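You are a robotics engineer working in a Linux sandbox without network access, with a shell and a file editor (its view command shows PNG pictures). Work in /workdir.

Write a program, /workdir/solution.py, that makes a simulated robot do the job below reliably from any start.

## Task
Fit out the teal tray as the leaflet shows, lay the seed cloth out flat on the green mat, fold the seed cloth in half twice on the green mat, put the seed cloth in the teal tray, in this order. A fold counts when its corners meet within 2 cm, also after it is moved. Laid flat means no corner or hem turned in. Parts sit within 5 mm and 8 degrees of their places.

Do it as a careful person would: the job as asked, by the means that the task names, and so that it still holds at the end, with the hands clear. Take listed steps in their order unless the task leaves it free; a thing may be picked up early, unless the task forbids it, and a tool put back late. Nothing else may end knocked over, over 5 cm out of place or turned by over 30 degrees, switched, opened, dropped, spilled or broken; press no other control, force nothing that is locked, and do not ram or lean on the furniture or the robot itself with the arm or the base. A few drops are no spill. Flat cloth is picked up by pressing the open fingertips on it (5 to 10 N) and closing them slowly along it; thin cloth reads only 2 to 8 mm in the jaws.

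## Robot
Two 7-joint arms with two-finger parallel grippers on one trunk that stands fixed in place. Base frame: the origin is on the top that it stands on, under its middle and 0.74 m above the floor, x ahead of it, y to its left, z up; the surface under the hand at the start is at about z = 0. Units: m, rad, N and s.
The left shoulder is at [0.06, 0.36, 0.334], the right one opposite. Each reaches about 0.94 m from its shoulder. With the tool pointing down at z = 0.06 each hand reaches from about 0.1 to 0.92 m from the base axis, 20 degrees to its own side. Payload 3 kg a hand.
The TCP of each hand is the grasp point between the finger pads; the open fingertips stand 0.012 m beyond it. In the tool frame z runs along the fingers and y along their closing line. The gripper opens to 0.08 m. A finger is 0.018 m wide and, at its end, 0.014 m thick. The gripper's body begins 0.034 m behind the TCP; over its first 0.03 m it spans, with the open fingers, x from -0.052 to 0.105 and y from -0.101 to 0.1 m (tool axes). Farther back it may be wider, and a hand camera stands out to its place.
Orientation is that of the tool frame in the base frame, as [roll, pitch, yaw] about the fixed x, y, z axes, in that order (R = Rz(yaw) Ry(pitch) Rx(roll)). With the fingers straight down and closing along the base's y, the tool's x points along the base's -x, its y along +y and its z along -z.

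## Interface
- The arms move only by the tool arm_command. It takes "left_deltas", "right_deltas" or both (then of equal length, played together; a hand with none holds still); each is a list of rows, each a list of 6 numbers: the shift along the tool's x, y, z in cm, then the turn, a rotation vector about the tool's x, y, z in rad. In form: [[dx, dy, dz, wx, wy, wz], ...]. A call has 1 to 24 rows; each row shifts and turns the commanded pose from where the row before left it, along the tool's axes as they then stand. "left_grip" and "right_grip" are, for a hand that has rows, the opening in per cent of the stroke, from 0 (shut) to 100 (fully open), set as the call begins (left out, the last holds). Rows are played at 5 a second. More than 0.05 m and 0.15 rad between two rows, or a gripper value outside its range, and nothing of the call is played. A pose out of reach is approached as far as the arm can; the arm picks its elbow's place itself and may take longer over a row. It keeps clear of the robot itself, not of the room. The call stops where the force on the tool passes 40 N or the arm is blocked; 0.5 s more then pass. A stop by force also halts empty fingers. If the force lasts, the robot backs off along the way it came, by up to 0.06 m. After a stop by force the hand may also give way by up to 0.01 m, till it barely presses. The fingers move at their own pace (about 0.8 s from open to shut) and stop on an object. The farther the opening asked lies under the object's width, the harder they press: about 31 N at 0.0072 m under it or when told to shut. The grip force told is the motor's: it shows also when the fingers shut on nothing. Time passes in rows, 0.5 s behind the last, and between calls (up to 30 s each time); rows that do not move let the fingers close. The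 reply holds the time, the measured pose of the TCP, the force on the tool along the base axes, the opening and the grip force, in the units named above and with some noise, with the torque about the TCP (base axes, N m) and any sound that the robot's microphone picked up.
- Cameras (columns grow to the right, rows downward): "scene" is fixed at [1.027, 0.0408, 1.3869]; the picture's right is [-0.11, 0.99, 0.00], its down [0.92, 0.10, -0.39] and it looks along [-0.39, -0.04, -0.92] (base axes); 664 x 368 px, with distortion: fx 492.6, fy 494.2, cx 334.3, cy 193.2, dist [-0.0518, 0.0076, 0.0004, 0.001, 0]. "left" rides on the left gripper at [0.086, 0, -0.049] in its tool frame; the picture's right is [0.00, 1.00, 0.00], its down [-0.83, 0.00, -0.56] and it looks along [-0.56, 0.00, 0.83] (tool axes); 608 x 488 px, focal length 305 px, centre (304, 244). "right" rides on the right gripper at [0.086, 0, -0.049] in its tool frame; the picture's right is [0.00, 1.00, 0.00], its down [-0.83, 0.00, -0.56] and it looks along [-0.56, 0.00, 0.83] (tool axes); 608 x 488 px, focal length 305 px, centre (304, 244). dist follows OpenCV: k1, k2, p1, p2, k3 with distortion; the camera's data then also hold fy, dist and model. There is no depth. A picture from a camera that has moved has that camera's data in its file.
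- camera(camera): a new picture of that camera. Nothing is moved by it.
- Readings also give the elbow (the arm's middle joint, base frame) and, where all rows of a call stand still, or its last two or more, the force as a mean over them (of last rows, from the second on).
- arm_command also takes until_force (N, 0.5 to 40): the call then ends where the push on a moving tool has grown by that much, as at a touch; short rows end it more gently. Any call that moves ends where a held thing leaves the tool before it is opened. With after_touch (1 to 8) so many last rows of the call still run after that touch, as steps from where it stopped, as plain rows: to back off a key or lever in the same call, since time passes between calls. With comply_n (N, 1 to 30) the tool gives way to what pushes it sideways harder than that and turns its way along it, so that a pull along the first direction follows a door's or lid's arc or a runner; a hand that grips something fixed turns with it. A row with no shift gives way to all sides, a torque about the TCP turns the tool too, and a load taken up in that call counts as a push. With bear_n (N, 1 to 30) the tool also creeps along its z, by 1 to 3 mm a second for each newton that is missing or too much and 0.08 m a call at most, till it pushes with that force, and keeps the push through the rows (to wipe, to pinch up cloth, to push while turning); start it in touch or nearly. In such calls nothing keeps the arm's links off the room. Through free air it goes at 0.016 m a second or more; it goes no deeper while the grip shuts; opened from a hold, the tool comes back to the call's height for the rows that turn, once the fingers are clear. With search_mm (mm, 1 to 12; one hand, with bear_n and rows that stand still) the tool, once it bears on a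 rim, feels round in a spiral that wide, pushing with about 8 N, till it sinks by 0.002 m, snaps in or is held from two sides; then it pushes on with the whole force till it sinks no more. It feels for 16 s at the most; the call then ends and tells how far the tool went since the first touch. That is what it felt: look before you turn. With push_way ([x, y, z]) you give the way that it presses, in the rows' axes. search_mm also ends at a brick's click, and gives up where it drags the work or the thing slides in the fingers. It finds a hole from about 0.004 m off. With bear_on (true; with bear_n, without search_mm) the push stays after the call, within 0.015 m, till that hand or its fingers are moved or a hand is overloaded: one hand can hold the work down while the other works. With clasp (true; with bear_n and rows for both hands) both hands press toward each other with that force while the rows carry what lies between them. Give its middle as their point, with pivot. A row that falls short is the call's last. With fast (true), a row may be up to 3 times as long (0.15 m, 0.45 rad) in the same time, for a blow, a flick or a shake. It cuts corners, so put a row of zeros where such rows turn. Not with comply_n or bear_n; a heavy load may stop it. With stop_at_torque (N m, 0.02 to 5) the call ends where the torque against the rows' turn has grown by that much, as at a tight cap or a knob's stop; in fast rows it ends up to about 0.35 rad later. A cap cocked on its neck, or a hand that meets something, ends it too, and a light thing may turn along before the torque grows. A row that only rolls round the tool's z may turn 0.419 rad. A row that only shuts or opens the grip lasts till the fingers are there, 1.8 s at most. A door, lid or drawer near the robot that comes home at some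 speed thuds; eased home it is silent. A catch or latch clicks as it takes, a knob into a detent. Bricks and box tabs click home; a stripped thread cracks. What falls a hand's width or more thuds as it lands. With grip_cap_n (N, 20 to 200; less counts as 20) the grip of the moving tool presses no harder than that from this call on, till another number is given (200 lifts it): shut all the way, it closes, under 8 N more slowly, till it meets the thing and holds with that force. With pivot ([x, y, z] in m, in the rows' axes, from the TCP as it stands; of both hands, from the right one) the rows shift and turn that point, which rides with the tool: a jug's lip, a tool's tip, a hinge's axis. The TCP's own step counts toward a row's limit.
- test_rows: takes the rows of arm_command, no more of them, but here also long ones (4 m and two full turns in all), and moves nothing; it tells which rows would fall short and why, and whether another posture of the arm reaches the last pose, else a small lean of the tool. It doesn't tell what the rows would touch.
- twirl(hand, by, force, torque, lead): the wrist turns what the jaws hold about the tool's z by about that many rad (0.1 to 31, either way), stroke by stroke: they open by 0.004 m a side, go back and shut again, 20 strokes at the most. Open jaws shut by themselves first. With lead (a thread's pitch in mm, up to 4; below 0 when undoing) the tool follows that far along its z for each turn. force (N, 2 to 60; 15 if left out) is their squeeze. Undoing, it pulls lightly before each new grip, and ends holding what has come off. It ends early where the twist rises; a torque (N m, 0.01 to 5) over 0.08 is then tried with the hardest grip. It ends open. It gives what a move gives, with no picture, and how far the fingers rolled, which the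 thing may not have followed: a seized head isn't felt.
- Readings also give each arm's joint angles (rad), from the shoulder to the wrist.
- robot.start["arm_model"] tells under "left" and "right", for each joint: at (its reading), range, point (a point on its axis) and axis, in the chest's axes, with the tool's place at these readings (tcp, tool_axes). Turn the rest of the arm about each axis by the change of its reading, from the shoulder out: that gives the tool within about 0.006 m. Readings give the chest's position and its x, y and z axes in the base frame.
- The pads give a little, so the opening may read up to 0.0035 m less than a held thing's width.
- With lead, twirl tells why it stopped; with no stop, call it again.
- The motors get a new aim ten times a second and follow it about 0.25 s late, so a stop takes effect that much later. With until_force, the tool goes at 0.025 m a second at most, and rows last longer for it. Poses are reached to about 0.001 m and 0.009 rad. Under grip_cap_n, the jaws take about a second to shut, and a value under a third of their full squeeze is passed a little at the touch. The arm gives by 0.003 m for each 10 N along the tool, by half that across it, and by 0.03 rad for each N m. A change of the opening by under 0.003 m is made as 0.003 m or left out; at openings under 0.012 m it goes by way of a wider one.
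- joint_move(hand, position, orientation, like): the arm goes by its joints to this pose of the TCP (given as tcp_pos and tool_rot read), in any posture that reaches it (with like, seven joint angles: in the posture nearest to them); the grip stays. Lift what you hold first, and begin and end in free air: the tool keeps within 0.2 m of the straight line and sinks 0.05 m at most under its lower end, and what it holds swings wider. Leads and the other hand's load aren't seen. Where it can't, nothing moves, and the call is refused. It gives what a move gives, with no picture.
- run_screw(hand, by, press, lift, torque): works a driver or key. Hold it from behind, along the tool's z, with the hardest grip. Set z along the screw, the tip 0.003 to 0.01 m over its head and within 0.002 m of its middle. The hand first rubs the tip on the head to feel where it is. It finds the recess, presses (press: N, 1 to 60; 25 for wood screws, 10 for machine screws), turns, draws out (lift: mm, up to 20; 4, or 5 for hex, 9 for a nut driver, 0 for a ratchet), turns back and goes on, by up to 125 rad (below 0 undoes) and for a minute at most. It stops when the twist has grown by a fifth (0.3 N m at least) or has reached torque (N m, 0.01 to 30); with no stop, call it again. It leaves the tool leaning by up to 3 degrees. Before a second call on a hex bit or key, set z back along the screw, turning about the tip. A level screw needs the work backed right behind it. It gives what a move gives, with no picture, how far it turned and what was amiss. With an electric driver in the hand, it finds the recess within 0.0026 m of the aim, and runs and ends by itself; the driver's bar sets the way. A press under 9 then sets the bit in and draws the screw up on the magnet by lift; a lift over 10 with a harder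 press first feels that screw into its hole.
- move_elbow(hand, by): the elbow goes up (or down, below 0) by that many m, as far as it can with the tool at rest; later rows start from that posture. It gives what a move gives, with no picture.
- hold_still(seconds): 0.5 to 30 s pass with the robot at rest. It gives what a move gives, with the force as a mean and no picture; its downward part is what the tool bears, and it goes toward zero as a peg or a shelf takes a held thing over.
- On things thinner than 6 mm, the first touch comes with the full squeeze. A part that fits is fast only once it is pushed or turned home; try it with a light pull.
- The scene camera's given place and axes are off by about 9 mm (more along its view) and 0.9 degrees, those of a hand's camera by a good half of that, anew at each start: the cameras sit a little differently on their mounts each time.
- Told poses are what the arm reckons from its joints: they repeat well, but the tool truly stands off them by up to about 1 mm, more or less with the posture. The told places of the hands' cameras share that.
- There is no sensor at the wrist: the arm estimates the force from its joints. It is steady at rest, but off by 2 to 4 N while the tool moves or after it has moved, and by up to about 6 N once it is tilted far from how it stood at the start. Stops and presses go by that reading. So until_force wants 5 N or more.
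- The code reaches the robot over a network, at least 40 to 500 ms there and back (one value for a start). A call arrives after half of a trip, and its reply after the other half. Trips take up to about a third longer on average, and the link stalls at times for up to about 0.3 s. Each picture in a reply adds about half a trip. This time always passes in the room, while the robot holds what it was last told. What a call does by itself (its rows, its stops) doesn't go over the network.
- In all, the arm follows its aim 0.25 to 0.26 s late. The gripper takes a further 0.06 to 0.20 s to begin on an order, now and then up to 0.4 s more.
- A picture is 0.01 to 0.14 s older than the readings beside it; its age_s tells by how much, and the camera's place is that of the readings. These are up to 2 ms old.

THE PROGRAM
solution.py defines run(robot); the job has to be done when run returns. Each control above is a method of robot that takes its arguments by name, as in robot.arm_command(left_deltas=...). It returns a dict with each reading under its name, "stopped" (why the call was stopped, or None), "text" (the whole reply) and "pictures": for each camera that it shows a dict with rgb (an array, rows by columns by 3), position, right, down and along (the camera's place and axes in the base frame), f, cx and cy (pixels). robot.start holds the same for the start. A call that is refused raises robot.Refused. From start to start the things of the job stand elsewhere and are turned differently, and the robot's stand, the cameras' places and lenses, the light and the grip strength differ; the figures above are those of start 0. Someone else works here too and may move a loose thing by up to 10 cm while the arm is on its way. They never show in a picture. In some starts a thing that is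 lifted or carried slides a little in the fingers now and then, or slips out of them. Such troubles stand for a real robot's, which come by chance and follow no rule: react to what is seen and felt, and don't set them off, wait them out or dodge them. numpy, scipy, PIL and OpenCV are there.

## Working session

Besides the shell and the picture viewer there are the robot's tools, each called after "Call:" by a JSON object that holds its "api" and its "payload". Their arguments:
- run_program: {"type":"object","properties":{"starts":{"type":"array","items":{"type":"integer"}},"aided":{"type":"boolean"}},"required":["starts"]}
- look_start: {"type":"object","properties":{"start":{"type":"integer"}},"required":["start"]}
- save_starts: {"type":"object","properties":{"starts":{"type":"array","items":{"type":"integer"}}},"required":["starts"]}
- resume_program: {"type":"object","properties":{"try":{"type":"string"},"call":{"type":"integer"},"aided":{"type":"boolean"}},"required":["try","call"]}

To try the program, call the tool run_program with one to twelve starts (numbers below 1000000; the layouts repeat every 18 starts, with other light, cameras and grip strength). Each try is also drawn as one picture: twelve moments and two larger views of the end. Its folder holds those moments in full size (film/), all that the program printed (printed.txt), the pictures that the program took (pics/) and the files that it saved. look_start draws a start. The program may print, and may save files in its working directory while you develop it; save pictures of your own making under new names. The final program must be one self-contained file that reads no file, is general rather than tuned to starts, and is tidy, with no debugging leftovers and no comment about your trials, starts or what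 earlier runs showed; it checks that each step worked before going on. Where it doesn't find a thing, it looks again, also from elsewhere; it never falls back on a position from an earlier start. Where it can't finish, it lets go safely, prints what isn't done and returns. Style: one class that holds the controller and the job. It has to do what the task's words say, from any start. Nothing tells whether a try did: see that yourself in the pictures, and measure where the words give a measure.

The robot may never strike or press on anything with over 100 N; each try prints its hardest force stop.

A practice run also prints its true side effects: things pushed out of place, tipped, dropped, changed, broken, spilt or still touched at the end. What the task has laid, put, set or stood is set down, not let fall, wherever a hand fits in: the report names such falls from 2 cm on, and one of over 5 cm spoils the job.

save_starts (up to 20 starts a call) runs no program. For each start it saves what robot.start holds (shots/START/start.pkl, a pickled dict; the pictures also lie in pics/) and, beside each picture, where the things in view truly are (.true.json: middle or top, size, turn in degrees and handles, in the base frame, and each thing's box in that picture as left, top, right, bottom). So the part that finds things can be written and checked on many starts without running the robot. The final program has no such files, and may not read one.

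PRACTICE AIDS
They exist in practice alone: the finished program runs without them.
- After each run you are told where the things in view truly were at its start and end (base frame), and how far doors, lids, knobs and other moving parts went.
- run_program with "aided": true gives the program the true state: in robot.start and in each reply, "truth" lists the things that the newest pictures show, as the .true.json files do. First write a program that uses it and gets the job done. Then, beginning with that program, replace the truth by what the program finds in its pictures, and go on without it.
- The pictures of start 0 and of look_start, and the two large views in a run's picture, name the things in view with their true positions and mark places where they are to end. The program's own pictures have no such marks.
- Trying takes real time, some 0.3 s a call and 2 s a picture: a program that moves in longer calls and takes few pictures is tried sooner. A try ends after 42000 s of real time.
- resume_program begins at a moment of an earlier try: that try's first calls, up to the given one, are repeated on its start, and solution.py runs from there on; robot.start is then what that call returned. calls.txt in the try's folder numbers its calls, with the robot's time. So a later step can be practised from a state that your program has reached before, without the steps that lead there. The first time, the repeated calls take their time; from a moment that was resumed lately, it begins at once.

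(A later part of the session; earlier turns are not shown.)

```bash
cd /workdir && cat src/g_cloth.py src/h_job.py
```

```text
    # ------------------------------------------------------------ handling the cloth

    def watch_pose(self, hand):
        return camera_pose(self.mat[:2] + [0.0, 0.2 * SIDE[hand]], 0.41, -SIDE[hand] * np.pi / 2, -0.05)

    def rest_pose(self, hand):
        return pose(self.mat[:2] + [-0.05, 0.38 * SIDE[hand]], 0.3, -SIDE[hand] * np.pi / 2)

    def apart(self, hand, p=None):
        """A pose above a low one, and to the hand's own side of it: the way on which two hands pass each other."""
        p = self.aim[hand] if p is None else p
        return pose(p[:2] + [0.0, 0.1 * SIDE[hand]], 0.22, *p[3:]) if p[2] < 0.2 else p

    def see_cloth(self):
        self.move({hand: [self.apart(hand), self.watch_pose(hand)] for hand in HANDS}, opening=STROKE)
        views = [self.look(hand) for hand in HANDS]
        self.unwind()
        self.leaflet = locate_leaflet(views, self.mat) or self.leaflet
        edge = cloth_outline(views, self.mat, self.leaflet)
        if edge is None:
            raise Trouble("the cloth was not found")
        return edge

    def can_press(self, hand, p, opening):
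        on_table = np.abs(p[1] - self.mat[1]) < 0.2 and p[0] < self.mat[0] + 0.2
        return (on_table and in_reach(hand, p) and np.linalg.norm(p[:2] - shoulder(hand)) > STIFF_RANGE
                and self.room_at(p, opening) > 0.003)

    def can_pinch(self, grips):
        """Whether both hands can make their pinches at once."""
        gap = min(gap_between(*(grips[hand].stages[k][0] for hand in HANDS)) for k in (0, -1))
        return gap > 0.015 and all(self.can_press(hand, grip.pose, grip.opening) for hand, grip in grips.items())

    def grips_at(self, hand, edge, tip):
        """The ways in which a hand can pinch a tip of the cloth, each with a cost."""
        grips = []
        for sign in (1, -1):
            near, hem, far = edge[(tip.index + sign * np.array([4, 10, 22])) % len(edge)]
            inward = sign * left_of(unit(far - near))
            width = chord(edge, hem, inward)
            for yaw in heading(far - near) + np.pi * np.arange(-2, 3):
                grips.append((0.0, hem_grip(hem, inward, yaw) if width > 0.03 else
                              plain_grip(hem + inward * width / 2, yaw, edge)))
        for yaw in heading(tip.inward) + np.pi * np.arange(-2, 3):
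            grips.append((0.5 * (tip.angle > 75), plain_grip(tip.point + 0.022 * tip.inward, yaw, edge)))
        return [(cost + sum(0.6 for p in self.misses if np.linalg.norm((p - grip.pose)[:4] * [1, 1, 0, 0.03]) < 0.012), grip)
                for cost, grip in grips if self.can_press(hand, grip.pose, grip.opening)]

    def press(self, poses, force):
        """Bring the fingertips down from just above their poses until they press on the cloth."""
        self.move(poses, step=0.013)
        self.stay(poses, 6, bear_n=force)
        LOG('pressed', self)

    def gather(self, grips, force):
        """Press the open fingertips on the cloth, close them slowly along it and lift a little."""
        pressing = {hand: grip for hand, grip in grips.items() if not grip.astride}
        for hand in grips.keys() - pressing.keys():
            self.lower(hand, raised(grips[hand].pose, -0.0088), 0.008)
            for _, gap in grips[hand].stages[1:]:
                self.stay([hand], 1, opening=gap)
        if pressing:
            self.press({hand: grip.pose for hand, grip in pressing.items()}, force)
        for stage in zip(*(grip.stages[1:] for grip in pressing.values())):
            self.move({hand: pose(p, self.aim[hand][2], *p[3:]) for hand, (p, _) in zip(pressing, stage)}, step=0.0112, rest=1,
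                      bear_n=force, **{hand + "_grip": 100 * gap / STROKE for hand, (_, gap) in zip(pressing, stage)})
            if any(np.linalg.norm(self.force(hand)) > 25 for hand in pressing) or "limit" in (self.state["stopped"] or ""):
                break
        LOG('pinch', self)
        self.stay(grips, 2, opening=0.0)
        self.move({hand: raised(self.aim[hand], 0.015) for hand in grips}, opening=0.0, rest=1)
        LOG('lifted', self)

    def pinch(self, grips, least=0.0008, tries=1, helped=False, force=8):
        """Pinch the cloth up with one hand or both; returns whether they hold enough of it.

        A hand that has no grip to make is taken out of the way, unless it helps.
        """
        paths = {} if helped else {hand: [self.rest_pose(hand)] * 2 for hand in HANDS}
        paths.update({hand: [self.apart(hand, grip.pose), raised(grip.pose, 0.12)] for hand, grip in grips.items()})
        self.move(paths)
        missed = grips
        for _ in range(tries):
            self.move({hand: raised(grip.pose, 0.025) for hand, grip in missed.items()}, rest=1,
                      **{hand + "_grip": 100 * grip.opening / STROKE for hand, grip in missed.items()})
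            if any(np.linalg.norm((self.aim[hand] - grip.pose)[:2]) > 0.006 for hand, grip in missed.items()):
                NOTE('   NOT THERE')
                break
            self.gather(missed, force)
            missed = {hand: grip for hand, grip in grips.items() if self.width(hand) < least}
            if not missed:
                return True
        self.misses += [grip.pose for grip in missed.values()]
        self.let_go(grips)
        return False

    def let_go(self, hands, lift=0.1):
        self.stay(hands, 1, opening=0.03)
        self.move({hand: raised(self.aim[hand], lift) for hand in hands}, rest=1)

    def sweep(self, hem, outward):
        """Smooth a hem out to a point: one finger pins the cloth while the opening jaws slide the other over it."""
        options = [(abs(yaw - self.aim[hand][3]) + 8 * np.linalg.norm(hem - self.aim[hand][:2]), hand, stroke_to(hem, outward, yaw))
                   for hand in HANDS for yaw in heading(outward) + np.pi * np.arange(-2.5, 3)]
        options = [(cost, hand, stroke) for cost, hand, stroke in options if all(self.can_press(hand, *stage) for stage in stroke)]
        if not options:
            NOTE('   no sweep', hem, outward)
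            return
        _, hand, stroke = min(options, key=lambda option: option[0])
        start = stroke[0][0]
        self.rise([OTHER[hand]])
        self.move({OTHER[hand]: self.rest_pose(OTHER[hand])})
        self.move({hand: [pose(self.aim[hand], max(self.aim[hand][2], 0.12), *self.aim[hand][3:]), raised(start, 0.1), raised(start, 0.035)]}, opening=0.0)
        self.press({hand: raised(start, 0.009)}, 6)
        for p, opening in stroke[1:]:
            self.move({hand: pose(p, self.aim[hand][2], *p[3:])}, step=0.0135, rest=1, opening=opening, bear_n=6)
        LOG('swept', self, [hand])
        self.move({hand: raised(self.aim[hand], 0.04)}, rest=1)

    # ------------------------------------------------------------ laying the cloth flat

    def choose_tip(self, edge):
        """The grip for one hand on the tip that sticks out most."""
        options = [(cost - 12 * np.linalg.norm(tip.point - edge.mean(0)) - 4 * tip.point[0] + 0.01 * tip.angle
                    + 0.4 * (way(grip.pose[3]) @ tip.inward < 0) + 0.1 * abs(grip.pose[3] + SIDE[hand] * 2.3)
                    - 6 * SIDE[hand] * self.mat[1], hand, grip)
                   for tip in cloth_tips(edge) for hand in HANDS for cost, grip in self.grips_at(hand, edge, tip)]
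        if not options:
            raise Trouble("no part of the cloth can be reached")
        _, hand, grip = min(options, key=lambda option: option[0])
        return {hand: grip}

    def choose_pair(self, edge, held):
        """The grips for both hands on the most promising two tips, or None."""
        pairs = [(pair_worth(edge, a, b, held), a, b) for a, b in combinations(cloth_tips(edge), 2)]
        best, choice = 0.25, None
        for worth, a, b in sorted(pairs, key=lambda pair: -pair[0]):
            for on_left, on_right in ((a, b), (b, a)) if worth > best else ():
                swing = wrap(np.pi / 2 - heading(on_left.point - on_right.point))
                for (cost_l, left), (cost_r, right) in product(self.grips_at("left", edge, on_left),
                                                               self.grips_at("right", edge, on_right)):
                    askew = abs(left.pose[3] + swing + np.pi / 2) + abs(right.pose[3] + swing - np.pi / 2)
                    score = worth - 0.3 * (cost_l + cost_r) - 0.07 * askew - 0.03 * abs(swing)
                    if score > best and abs(swing) < 2.0 and self.can_pinch({"left": left, "right": right}):
                        best, choice = score, {"left": left, "right": right}
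        return choice

    def whole_hem(self, shape):
        """The grips for both hands near the ends of a straight hem of full length, or None."""
        options = []
        for k, order, insets in product(range(4), (1, -1), product((0.02, 0.035, 0.05, 0.065), repeat=2)):
            along, length = unit(shape.sides[k]), shape.lengths[k]
            swing = wrap(np.pi / 2 - heading(order * along))
            askew = np.abs(unit(shape.sides[[k - 1, (k + 1) % 4]]) @ along).sum()
            if abs(length - CLOTH) < 0.018 and shape.dents[k][0] < 0.02 and askew < 0.45 and abs(swing) < 2.0:
                grips = {hand: hem_grip(shape.corners[k] + (length / 2 + order * SIDE[hand] * (length / 2 - inset)) * along,
                                        left_of(along), -swing - SIDE[hand] * np.pi / 2) for hand, inset in zip(HANDS, insets)}
                options.append((askew + 0.2 * abs(swing) + 5 * sum(insets), grips))
        return next((grips for _, grips in sorted(options, key=lambda option: option[0]) if self.can_pinch(grips)), None)

    def trail(self, hand):
        """Let the cloth hang from one hand, and trail it across the mat; returns where it was let go."""
        side, mat = SIDE[hand], self.mat[:2]
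        yaw = -side * 2.6
        self.move({OTHER[hand]: self.rest_pose(OTHER[hand])})
        start, end = mat + [0.18, 0.16 * side], mat + [-0.08, -0.15 * side]
        self.carry({hand: [raised(self.aim[hand], 0.04), pose(mat, 0.3, yaw), leaning(start, 0.43, yaw, 0.25)]}, rest=3)
        self.carry({hand: [pose(end + 0.15 * (start - end), 0.05, yaw), pose(end, 0.028, -side * np.pi)]}, step=0.03)
        self.let_go([hand])
        return [end]

    def spread(self):
        """Let the cloth hang taut between both hands, and draw it on to the mat; returns where it was let go.

        It is drawn in over the table's edge, which keeps the trailing hem from tucking under.
        """
        left, right = self.aim["left"], self.aim["right"]
        middle, span = (left[:2] + right[:2]) / 2, np.linalg.norm(left[:2] - right[:2])
        start = heading(left - right)
        swing = wrap(np.pi / 2 - start)
        askew = {hand: np.clip(self.aim[hand][3] + swing + SIDE[hand] * np.pi / 2, -1.5, 1.5) for hand in HANDS}

        def line(ahead, z, width, share, lean=0.0):
            return {hand: leaning(self.mat[:2] + [ahead, SIDE[hand] * width / 2], z,
                                  share * askew[hand] - SIDE[hand] * np.pi / 2, lean) for hand in HANDS}

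        share = next((k for k in (1.0, 0.7, 0.4) if gap_between(*line(0.0, 0.4, span, k).values()) > 0.03), 0.0)
        top = line(0.03, 0.38, span, share)
        self.carry({hand: [pose(middle + k * (self.mat[:2] + [0.03, 0.0] - middle) + SIDE[hand] * span / 2 * way(start + k * swing),
                                0.03 + 0.35 * k ** 0.7, self.aim[hand][3] + k * (top[hand][3] - self.aim[hand][3]))
                           for k in (0.03, 0.25, 0.5, 0.75, 1.0)] for hand in HANDS})
        LOG('up', self)
        self.carry(line(0.03, 0.38, 1.4 * CLOTH, share), step=0.01, until_force=5)
        LOG('stretched', self)
        span = min(self.aim["left"][1] - self.aim["right"][1] - 0.005, CLOTH + 0.015)
        ends = product(np.arange(-0.105 if span < CLOTH else -0.045, -0.04, 0.005), (0.0, -0.15, -0.3))
        end, lean = next(((ahead, lean) for ahead, lean in ends
                          if min(map(self.room_at, line(ahead, 0.018, span, share, lean).values())) > 0.008), (-0.04, 0.0))
        self.carry(line(0.25, 0.34, span, share, 0.35), step=0.025, rest=2)
        self.carry({hand: [line(ahead, z, span, share, tilt)[hand]
                           for ahead, z, tilt in ((0.25, 0.24, 0.35), (0.2, 0.17, 0.35), (end + 0.06, 0.045, 0.0))]
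                    for hand in HANDS}, step=0.025)
        self.carry(line(end, 0.018, span, share, lean), step=0.015)
        LOG('laid', self)
        held = [self.aim[hand][:2] for hand in HANDS]
        self.let_go(HANDS, 0.13)
        return held

    def smooth(self, edge):
        """Sweep out the rolled hems and corners of an open cloth, as long as that helps; returns its outline after that."""
        tried, areas = [], []
        for _ in range(SWEEPS):
            shape = shape_of(edge)
            areas.append(shape.area)
            flaws = [(hem, outward) for hem, outward in flaws_of(shape)
                     if not any(np.linalg.norm(hem - old) < 0.06 and outward @ old_way > 0.9 for old, old_way in tried)]
            if not flaws or not is_open(shape) or lies_flat(shape) or (len(areas) > 4 and areas[-1] < areas[-5] + 0.01):
                break
            SHOW(self, edge, {'left': stroke_to(*flaws[0], heading(flaws[0][1]) + np.pi / 2)[-1][0]}, 'sweep')
            tried.append(flaws[0])
            self.sweep(*flaws[0])
            edge = self.see_cloth()
        return edge

    def lay_flat(self):
        """Open the cloth out pass by pass; returns its outline once it lies flat."""
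        held, areas = [], []
        for _ in range(PASSES):
            edge = self.smooth(self.see_cloth())
            shape = shape_of(edge)
            if lies_flat(shape):
                SHOW(self, edge, {}, 'FLAT')
                return edge
            areas.append(shape.area)
            stuck = len(areas) > 7 or (len(areas) > 3 and max(areas[-4:]) < min(0.65, areas[-4] + 0.05))
            grips = self.whole_hem(shape) if shape.area > 0.7 and not stuck and not self.misses else None
            grips = grips or (self.choose_pair(edge, held) if shape.area > 0.19 and not stuck else None)
            grips = grips or self.choose_tip(edge)
            SHOW(self, edge, {h: g.pose for h, g in grips.items()})
            if not self.pinch(grips):
                continue
            self.misses = []
            try:
                held = self.spread() if len(grips) == 2 else self.trail(*grips)
            except Trouble:
                LOG('slip', self)
                held = self.recover_cloth()
            if len(held) < 2:
                areas = []
        raise Trouble("the cloth would not lie flat")

    def recover_cloth(self):
        """After a slip or a stop, trail the cloth out with a hand that still holds it."""
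        holding = sorted((hand for hand in HANDS if self.holds(hand) and self.width(hand) < 0.02), key=self.width)
        if holding:
            self.stay([hand for hand in HANDS if hand != holding[0]], 1, opening=STROKE)
            with suppress(Trouble):
                return self.trail(holding[0])
        self.let_go(HANDS)
        return []

    # ------------------------------------------------------------ folding the cloth

    def fold_once(self, edge):
        """Lift the cloth by both ends of its middle line till the halves hang together, and draw it on to the mat.

        Where the cloth is out of square, the line is turned to bring its corners nearer together.
        Returns whether the hands got hold of it.
        """
        corners = hem_crossings(edge)
        left, right = (hem_of(corners, SIDE[hand] * np.pi / 2).middle for hand in HANDS)
        middle, line = (left + right) / 2, heading(left - right) + 0.7 * skew_of(edge) / CLOTH
        reach = (edge[np.abs(cross(way(line), edge - middle)) < 0.015] - middle) @ way(line)
        middle = middle + (reach.max() + reach.min()) / 2 * way(line) - STRIP / 2 * left_of(way(line))
        span = np.ptp(reach) - 0.04

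        def through(*stops):
            return {hand: [leaning(self.mat[:2] + [ahead, 0.0] + SIDE[hand] * span / 2 * left_of(way(turn)), z,
                                   turn - SIDE[hand] * np.pi / 2, lean) for ahead, z, lean, turn in stops] for hand in HANDS}

        grips = {hand: plain_grip(middle + SIDE[hand] * span / 2 * way(line), line - np.pi * (hand == "left")) for hand in HANDS}
        SHOW(self, edge, {h: g.pose for h, g in grips.items()}, 'fold')
        if not self.can_pinch(grips):
            raise Trouble("the cloth lies out of reach for the first fold")
        if not self.pinch(grips, tries=3):
            return False
        CN(self, 'pinched')
        self.carry({hand: raised(self.aim[hand], 0.06) for hand in HANDS}, step=0.015)
        self.carry(through((0.12, 0.2, 0.0, 0.0), (0.25, 0.19, 0.3, 0.0), (0.25, 0.11, 0.3, 0.0)), step=0.02, rest=2)
        CN(self, 'up')
        self.carry(through((0.2, 0.075, 0.3, SLANT), (0.02, 0.035, 0.0, SLANT), (-0.03, 0.022, 0.0, SLANT)), step=0.015)
        CN(self, 'laid')
        self.let_go(HANDS)
        return True

    def fold_again(self, edge):
        """Lift the folded cloth by the middles of its spine and of its open hems, turn it and draw it on to the mat.

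        The left hand raises the spine first. That arches both layers, so that the right hand gathers both.
        Returns whether the hands got hold of it.
        """
        spine, hems = (hem_of(hem_crossings(edge), facing).middle for facing in (np.pi, 0.0))
        line = heading(hems - spine)
        left = plain_grip(spine + 0.011 * way(line), line, pitch=0.3)
        right = plain_grip(hems - 0.025 * way(line), line + np.pi, pitch=0.32, opening=WIDE_OPENING, height=0.002)
        SHOW(self, edge, {'left': left.pose, 'right': right.pose}, 'fold')
        if not (self.can_press("left", left.pose, left.opening) and self.can_press("right", right.pose, right.opening)):
            raise Trouble("the cloth lies out of reach for the second fold")
        if not self.pinch({"left": left}, tries=3):
            return False
        self.carry({"left": pose(left.pose, 0.045, line, 0.42)}, step=0.015, rest=1)
        if not self.pinch({"right": right}, FOUR_LAYERS, tries=3, helped=True):
            self.move({"left": left.pose}, step=0.015)
            self.let_go(["left"])
            return False
        CN(self, 'pinched')
        span = np.linalg.norm((self.aim["left"] - self.aim["right"])[:2])
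        middle, turn = left.pose[:2] + span / 2 * way(line), line + np.pi / 2
        gathered = (right.opening + 0.008 - left.opening) / 2

        def both(point, z, yaw, pitch, lean=0.0, lying=0.0):
            poses = {hand: leaning(point + SIDE[hand] * span / 2 * left_of(way(yaw)), z, yaw - SIDE[hand] * np.pi / 2, lean)
                     + [0, 0, 0, 0, pitch, 0] for hand in HANDS}
            poses["left"][:3] += gathered * np.array([-lying, 0.0, 1 - lying])
            return poses

        def through(*stops):
            return {hand: [both(*stop)[hand] for stop in stops] for hand in HANDS}

        def ahead(by):
            return self.mat[:2] + [by, 0.0]

        self.carry(through((middle, 0.1, turn, 0.4), (middle, 0.17, turn, 0.4)), step=0.015, rest=1)
        self.carry(through(*((middle + k * (ahead(0.12) - middle), 0.17, (1 - k) * turn, 0.4) for k in np.linspace(0, 1, 9)[1:])),
                   step=0.02, rest=3)
        CN(self, 'turned')
        self.carry(through((ahead(0.25), 0.17, 0.0, 0.2, 0.3), (ahead(0.25), 0.095, 0.0, 0.2, 0.3)), step=0.02, rest=2)
        self.carry(through((ahead(0.2), 0.065, 0.0, 0.2, 0.4, 0.3), (ahead(0.04), 0.035, 0.0, 0.2, 0.45, 0.8),
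                           (ahead(-0.015), 0.028, 0.0, 0.2, 0.45, 1.0)), step=0.015)
        LOG('laid', self); CN(self, 'laid')
        self.let_go(HANDS)
        return True

    def fold(self, edge):
        """Fold the flat cloth twice; its middle ends as the rear left corner."""
        NOTE('   skew %.1f' % (1000 * skew_of(edge)))
        for folds, make in ((1, self.fold_once), (2, self.fold_again)):
            for _ in range(GIVE_UP):
                made = make(edge)
                edge = self.see_cloth()
                CN(self, 'FOLDED' if made else 'MISSED', 0, False)
                if made:
                    break
            if not is_folded(edge, folds):
                SHOW(self, edge, {}, 'BAD')
                raise Trouble("a fold did not come out square")

    # ------------------------------------------------------------ putting the cloth in the tray

    def take_stack(self):
        """Take the folded cloth by its closed corner, which points to the left and the rear."""
        for _ in range(GIVE_UP):
            edge = self.see_cloth()
            corners = hem_crossings(edge)
            corner = corners[np.argmax(corners @ way(2.0))]
            inward = unit(corners.mean(0) - corner)
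            grip = plain_grip(corner + 0.02 * inward, heading(inward), edge, opening=WIDE_OPENING)
            SHOW(self, edge, {'left': grip.pose}, 'take')
            if self.room_at(grip.pose, grip.opening) > 0.003 and self.pinch({"left": grip}, 0.002):
                return
        raise Trouble("the folded cloth could not be picked up")

    def stow(self):
        """Draw the folded cloth over the rim and into the tray, its closed corner first."""
        def in_tray(x, y, z, yaw):
            return beside(self.tray, (x, y), z) + [0, 0, 0, yaw, 0, 0]

        for _ in range(GIVE_UP):
            self.see_tray("left")
            self.take_stack()
            CN(self, 'taken')
            self.carry({"left": [raised(self.aim["left"], 0.01), in_tray(0.06, -0.16, 0.065, -1.5)]}, step=0.015, rest=1)
            if self.tray_stayed("left"):
                break
            self.let_go(["left"])
        else:
            raise Trouble("the tray would not stay in its place")
        CN(self, 'near', 0, False)
        self.carry({"left": [in_tray(0.09, -0.05, 0.07, -1.6), in_tray(0.03, -0.012, 0.07, -0.9), in_tray(-0.052, 0.066, 0.07, -0.78)]},
                   step=0.015, rest=1)
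        LOG('stowed', self, ['left']); CN(self, 'stowed')
        self.let_go(["left"])
        edge = self.see_cloth_in_tray()
        CN(self, 'END', 0, False); self._views = self._views[-1:] * 2; SHOW(self, edge, {}, 'end', 0.25)
        if edge is None or np.abs((edge - self.tray[:2]) @ turned(self.tray[3])[:2, :2]).max() > TRAY[0] / 2 - 0.008:
            raise Trouble("the cloth does not lie within the tray")
        NOTE('   in tray', is_folded(edge, 2), np.round(1000 * (hem_crossings(edge) - self.tray[:2]) @ turned(self.tray[3])[:2, :2]).tolist())

    def see_cloth_in_tray(self):
        """The outline of what lies of the cloth over the tray, or None."""
        self.move({"left": self.aim["left"]}, opening=STROKE)
        self.see_tray("left")
        self.travel("left", camera_pose(beside(self.tray, (0.0, 0.02), 0.0), 0.3, self.tray[3] - np.pi / 2, -0.3))
        return outline_in_tray(self.look("left"), self.tray)

    def unfold(self):
        """Take the cloth by its top layer, wherever it lies, and trail it out on the mat."""
        if any(0.0008 < self.width(hand) < 0.02 for hand in HANDS) and self.recover_cloth():
            return
        for attempt in range(GIVE_UP):
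            edge = self.see_cloth_in_tray()
            if edge is not None and area_of(edge) > 0.012:
                seat = min(SLOTS[1:3], key=lambda slot: abs(slot + 0.026 - cross(way(self.tray[3]), edge.mean(0) - self.tray[:2])))
                hand, place = "left", beside(self.tray, (0.04 - 0.02 * attempt, seat), 0.0)
                grip = plain_grip(place, self.tray[3] - np.pi / 2)
                grip.pose[2] += TRAY_FLOOR + LATH[2] + 0.006
            else:
                edge = self.see_cloth()
                corner = edge[np.argmax(edge @ way(-np.pi / 4))]
                hand, place = "right", corner + (0.04 + 0.015 * attempt) * unit(edge.mean(0) - corner)
                grip = plain_grip(place, np.pi / 2)
                if not self.can_press(hand, grip.pose, grip.opening):
                    return
            if self.pinch({hand: grip}):
                self.move({hand: raised(self.aim[hand], 0.2)}, step=0.025)
                self.recover_cloth()
                return

    # ------------------------------------------------------------ the job

    def handle_cloth(self):
        """Lay the cloth flat, fold it and put it in the tray; what comes out badly is begun afresh."""
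        for remaining in reversed(range(FRESH_STARTS)):
            self.done, self.misses = 1, []
            edge = self.lay_flat()
            try:
                self.done = 2
                self.fold(edge)
                self.done = 3
                self.stow()
                self.done = 4
                return
            except Trouble as trouble:
                NOTE('TROUBLE', trouble)
                if not remaining:
                    raise
                self.unfold()

    def withdraw(self):
        """Set down on the mat whatever a hand still holds, and take both hands clear."""
        for hand in HANDS:
            if self.holds(hand) and self.state[hand + "_grasp_force"] > 5 and self.mat is not None:
                place = pose(self.mat[:2] + [0.02, 0.08 * SIDE[hand]], 0.016, self.aim[hand][3])
                if all(self.aim[hand][2] > 0.04 for hand in HANDS):
                    with suppress(Trouble):
                        self.travel(hand, raised(place, SAFE_HEIGHT))
                self.lower(hand, pose(self.aim[hand], place[2], *self.aim[hand][3:]), 0.1)
                self.release(hand, min(self.width(hand) + 0.03, STROKE))
        self.rise(HANDS)
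        self.stay(HANDS, 2, opening=STROKE)

    def work(self):
        try:
            self.survey()
            self.fit_laths()
            self.fit_label()
            self.rise(HANDS)
            NOTE('PARTS DONE')
            self.handle_cloth()
        except (Trouble, self.robot.Refused) as trouble:
            print(f"Stopped, because {trouble}. Not done: {'; '.join(STEPS[self.done:])}.")
        self.withdraw()


def run(robot):
    SproutingTrayJob(robot).work()
```

```bash
cd /workdir && cat dev/t_m.py; python3 dev/t_m.py 077; python3 dev/t_m.py 094; ls runs | sed 's/_start.*//' | uniq -c | awk '$1>2{printf "%s:%s ",$2,$1}'; cat dev/dbg.py
```

```text
import glob, re, sys, numpy as np
for f in sorted(glob.glob('runs/%s_start*/log.txt' % sys.argv[1])):
    half = None; w = ''
    for l in open(f):
        if 'lifted' in l: w = re.findall(r'w([\d.]+)', l)
        if 'CN pinched' in l: pin = np.array(eval(l.split()[2])); wp = w
        if 'CN FOLDED' in l or 'CN HALF' in l:
            c = np.array(eval(l.split()[2]))
            if np.ptp(c[:, 1]) > 200: half = c; continue
            o = np.argsort(c[:, 2], kind='stable'); m = c.mean(0)
            print(f.split('/')[1], wp, 'anti', np.round((c[o] - m) @ [0.707, 0.707, 0]), 'diag', np.round((c[o] - m) @ [0.707, -0.707, 0]), 'z', c[o, 2], 'end', ''.join('RL'[int(y > half[:, 1].mean())] for y in half[o, 1]), 'drawn in', np.abs(pin - half)[o, 1])
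077_start0 ['3.4', '5.2'] anti [-16.   7.   5.   4.] diag [-6.  1.  2.  2.] z [3 5 7 8] end RRLL drawn in [48 38 38 39]
077_start1 ['4.2', '9.9'] anti [-8. 21. -4. -9.] diag [ 1.  2. -5.  3.] z [ 2  3  3 13] end LRRL drawn in [39 23 24 40]
077_start11 ['6.3', '6.3'] anti [-1.  1.  1. -1.] diag [-3. -1.  2.  2.] z [ 1  5  8 11] end RRLL drawn in [35 35 37 37]
077_start13 ['3.4', '5.1'] anti [-4. -6. 12. -2.] diag [-4.  0.  4. -0.] z [1 3 4 9] end RRLL drawn in [35 29 26 32]
077_start14 ['5.4', '4.0'] anti [15. -9.  1. -7.] diag [ 3. -4. -0.  1.] z [1 2 7 8] end LRLR drawn in [29 34 35 31]
077_start2 ['3.4', '3.9'] anti [-6. 13. -2. -5.] diag [-5.  1.  2.  2.] z [ 3  3  9 12] end RRLL drawn in [34 27 39 40]
077_start3 ['4.4', '3.9'] anti [-10.  16.   3.  -8.] diag [-2.  3. -1. -1.] z [1 1 6 8] end RLLR drawn in [39 22 30 36]
077_start4 ['3.1', '3.8'] anti [-5. -1.  8. -2.] diag [-6.  4. -1.  4.] z [1 1 2 3] end RLRL drawn in [30 37 23 37]
077_start5 ['3.2', '4.4'] anti [  5.   5.   4. -14.] diag [-1. -2.  4. -1.] z [ 1  3  8 13] end RRLL drawn in [35 35 39 56]
077_start5 ['3.2', '3.6'] anti [-10.   9.  11. -10.] diag [-2.  1. -0.  1.] z [ 1  3  5 10] end RRLL drawn in [32 31 35 35]
077_start6 ['6.5', '6.1'] anti [-1.  0.  0.  1.] diag [-1.  0.  1.  0.] z [ 1 10 13 13] end RRLL drawn in [33 33 36 37]
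077_start8 ['3.6', '4.6'] anti [  1.   6.   5. -12.] diag [-2.  2.  4. -4.] z [1 3 4 8] end RRLL drawn in [35 35 39 53]
005:4 006:12 007:8 015:8 029:12 032:6 033:6 034:8 041:10 044:12 051:12 052:12 053:12 054:12 055:12 077:12 
import pickle, time
_T0 = time.time()
_N = [0]
def LOG(tag, job, hands=HANDS):
    s = job.state
    print('%6.1f %-9s' % (s['time'], tag), *['%s %s F%s w%.1f g%.0f |' % (h[0], np.round(np.array(s[h + '_tcp_pos']) * 1000).astype(int), np.round(job.force(h)).astype(int), job.width(h) * 1000, s[h + '_grasp_force']) for h in hands], (s['stopped'] or '')[:110], 'rt%d' % (time.time() - _T0), file=open('log.txt', 'a'))
PASSES = 14; FRESH_STARTS = 1
def NOTE(*a, **k):
    print(*a, file=open('log.txt', 'a'), **k)
_move = SproutingTrayJob.move
def move(self, paths, **k):
    goal = {h: np.atleast_2d(p)[-1].copy() for h, p in paths.items()}
    r = _move(self, paths, **k)
    for h in paths:
        if self.state[h + '_elbow'][0] < -0.035: NOTE('ELBOW', h, self.state[h + '_elbow'], np.round(goal[h], 2))
    if r and 'limit' in r: NOTE('FORCE', k, self.state['text'][:900].replace('\n', ' | '))
    for h in paths:
        off = np.linalg.norm((self.measured(h) - goal[h])[:3])
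        if (r or off > 0.008) and 'until_force' not in k and 'bear_n' not in k:
            NOTE('%6.1f SHORT' % self.state['time'], h, np.round(goal[h], 3), 'off %.0f' % (off * 1000), np.round(self.state[h + '_joint angles'], 2), self.state[h + '_elbow'], (r or '')[:150], '||', ' '.join(l for l in self.state['text'].split('\n') if not l.startswith(('left_','right_','time','chest')))[:400])
    return r
SproutingTrayJob.move = move
_unw = SproutingTrayJob.unwind
def unwind(self):
    e = {h: np.array(self.state[h + '_joint angles']) for h in HANDS}
    _unw(self)
    for h in HANDS:
        if abs(e[h][2]) > 0.55: NOTE('   unwind', h, np.round(e[h], 2), np.round(self.state[h + '_joint angles'], 2), np.round(1000 * (self.measured(h) - self.aim[h])))
SproutingTrayJob.unwind = unwind
_look = SproutingTrayJob.look
def look(self, hand):
    cam = self.robot.camera
    class R:
        def camera(_, camera):
            r = cam(camera=camera); self._truth = r.get('truth'); return r
    robot, self.robot = self.robot, R()
    try: v = _look(self, hand)
    finally: self.robot = robot
    self._views = getattr(self, '_views', [])[-3:] + [v]
    return v
SproutingTrayJob.look = look
def TRUE(job, name='seed cloth'):
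    return [t for t in (getattr(job, '_truth', None) or []) if t['name'] == name]
def SHOW(job, edge, poses={}, text='', dy=0):
    _N[0] += 1
    lo = job.mat[:2] - [0.23, 0.25 - dy]
    grid = table_grid(lo, job.mat[:2] + [0.23, 0.25 + dy], 0.001)
    a, b = [sample(v.rgb, project(v, at(grid, 0.002))) for v in job._views[-2:]]
    im = np.clip(np.where(grid[..., 1:] > job.mat[1], a, b), 0, 255).astype(np.uint8)
    px = lambda p: (int(round((p[1] - lo[1]) * 1000)), int(round((p[0] - lo[0]) * 1000)))
    if edge is not None:
        for p in edge[::2]: cv2.circle(im, px(p), 0, (0, 0, 255), -1)
        for t in cloth_tips(edge):
            cv2.putText(im, '%d %.1f' % (t.angle, t.corner), px(t.point), 0, 0.4, (0, 0, 160), 1)
        text += ' area %.2f' % (area_of(edge) / CLOTH ** 2)
        sh = shape_of(edge); NOTE('   shape', np.round(sh.lengths * 1000), np.round(sh.angles), np.round([1000 * d for d, _ in sh.dents]))
    for h, p in poses.items():
        d = tool_axes(p)[:2, 1] * 0.022
        cv2.line(im, px(p[:2] - d), px(p[:2] + d), (255, 0, 0) if h == 'left' else (255, 0, 255), 2)
        cv2.line(im, px(p[:2]), px(p[:2] + tool_axes(p)[:2, 0] * 0.05), (255, 0, 0) if h == 'left' else (255, 0, 255), 1)
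    tr = TRUE(job)
    for t in tr:
        for k, c in enumerate(t['own_corners']): cv2.circle(im, px(c), 4, (255, 120, 0), 2)
        text += ' open %.2f' % t['lies_open']
        c = np.array(t['own_corners'])
        NOTE('   corners', np.round(c * 1000).astype(int).tolist(), 'sides', np.round(np.linalg.norm(c - np.roll(c, 1, 0), axis=1) * 1000), t['lies_open'], t['top_z'])
    cv2.putText(im, '%d %s' % (_N[0], text), (3, 452), 0, 0.7, (255, 255, 0), 2)
    cv2.imwrite('show_%02d.png' % _N[0], im[..., ::-1])
    pickle.dump(dict(edge=edge, truth=tr, mat=job.mat, leaflet=job.leaflet, gains=job.gains, mounts=job.mounts, tray=job.tray, board=job.board, laths=job.laths, label=job.label, poses=poses, aim=job.aim), open('show_%02d.pkl' % _N[0], 'wb'))
    NOTE('show', _N[0], text)
def RESUME(robot):
    import base64
    d = pickle.loads(base64.b64decode(_STATE))
    job = SproutingTrayJob.__new__(SproutingTrayJob)
    st = robot.hold_still(seconds=0.5)
    job.__init__(SimpleNamespace(start=st)); job.robot = robot
    for k in ('mat', 'leaflet', 'gains', 'mounts', 'tray', 'aim', 'board', 'laths', 'label'):
        if k in d: setattr(job, k, d[k])
    job.aim = {h: job.measured(h) for h in HANDS}
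    job._truth = d['truth']
    if job.tray is not None and len(job.tray) == 3: job.tray = pose(job.tray, 0.0155, job.tray[2])
    return job
_S = [0]
def SNAP(job, tag, cams=HANDS):
    _S[0] += 1
    ims = []
    for c in cams:
        r = job.robot.camera(camera=c)
        if r.get('truth'): job._truth = r['truth']
        im = np.array(r['pictures'][c]['rgb'])
        im = im[130:450, 104:504] if c != 'scene' else cv2.resize(im, (577, 320))
        ims.append(im)
    im = np.ascontiguousarray(np.hstack(ims)[..., ::-1])
    cv2.putText(im, '%d %s' % (_S[0], tag), (3, 310), 0, 0.6, (0, 0, 255), 2)
    cv2.imwrite('snap_%02d.png' % _S[0], im)
    for t in TRUE(job): NOTE('   snap', _S[0], tag, np.round(np.array(t['own_corners']) * 1000).astype(int).tolist(), t['lies_open'], t['top_z'])
def CORNERS(job):
    return np.array(TRUE(job)[0]['own_corners'])[:, :2]
def TRUE_TRAY(job):
    for st in (job._truth or []), (job.robot.start.get('truth') or []):
        for t in st:
            if t['name'] == 'teal tray' and 'centre' in t:
                yaw = np.radians(t['yaw'] - 90); job.tray = pose(np.array(t['centre'][:2]) + 0.007 * way(yaw), 0.0155, yaw); return
def TRAYERR(job):
    tt = [t for t in TRUE(job, 'teal tray') if 'top' in t]
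    NOTE('   tray', np.round(job.tray[:2] * 1000, 1), '%.1f' % np.degrees(job.tray[3]), *[(t['top'], t['yaw']) for t in tt])
def PARTS(job):
    NOTE('%6.1f round' % job.state['time'], 'board', None if job.board is None else np.round(job.board[:4], 3), 'rt%d' % (time.time() - _T0))
    if job.tray is not None: TRAYERR(job)
    for l in job.laths: NOTE('     lath', np.round(l[:3] * 1000), np.round(np.degrees(l[3:])), None if job.tray is None else slot_of(l, job.tray))
def CN(job, tag, ahead=0.0, look=True):
    if look: job.look('left')
    for t in TRUE(job):
        c = np.array(t['own_corners']); d = np.linalg.norm(c[:, None] - c, axis=-1)[np.triu_indices(4, 1)]
        NOTE('   CN', tag, str(np.round(c * 1000).astype(int).tolist()).replace(' ', ''), 'pairs %.0f %.0f all %.0f' % (*np.sort(d)[:2] * 1000, d.max() * 1000), t['top_z'])
_C = [0]
def CORNERVIEW(job, hand, edge, z):
    _C[0] += 1
    c = four_corners(edge); corner = c[np.argmax(c @ way(-np.pi / 4))]
    t = hem_of(c, 0.0).facing; P = corner + 0.028 * way(t + 0.75 * np.pi)
    job.move({OTHER[hand]: job.rest_pose(OTHER[hand])})
    views = []
    for p in (pose(P, z + 0.07, t + (np.pi if hand == 'right' else -np.pi)), camera_pose(P, z + 0.14, t + (np.pi if hand == 'right' else -np.pi), -0.59), pose(P, z + 0.07, min(t, 0.1 if hand == 'left' else 1) + np.pi / 2)):
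        job.move({hand: [pose(job.aim[hand], 0.2, *job.aim[hand][3:]), pose(p, 0.2, *p[3:]), p]}, rest=1)
        views.append(job.look(hand))
    job.move({hand: pose(job.aim[hand], 0.2, 0.0)})
    for v in views: v.rgb = v.rgb.astype(np.float16)
    pickle.dump(dict(views=[vars(v) for v in views], edge=edge, z=z, truth=TRUE(job), corner=corner, t=t), open('corner_%02d.pkl' % _C[0], 'wb'))
    cv2.imwrite('corner_%02d.png' % _C[0], np.clip(np.hstack([v.rgb[100:420, 124:484] for v in views]), 0, 255).astype(np.uint8)[..., ::-1])
def FULL(job, tag, c):
    _S[0] += 1
    r = job.robot.camera(camera=c); job._truth = r.get('truth') or job._truth
    im = np.ascontiguousarray(np.array(r['pictures'][c]['rgb'])[::-1, ::-1, ::-1])
    cv2.putText(im, '%d %s' % (_S[0], tag), (3, 470), 0, 0.8, (0, 0, 255), 2)
    cv2.imwrite('snap_%02d.png' % _S[0], im); CN(job, tag, 0, False)
```

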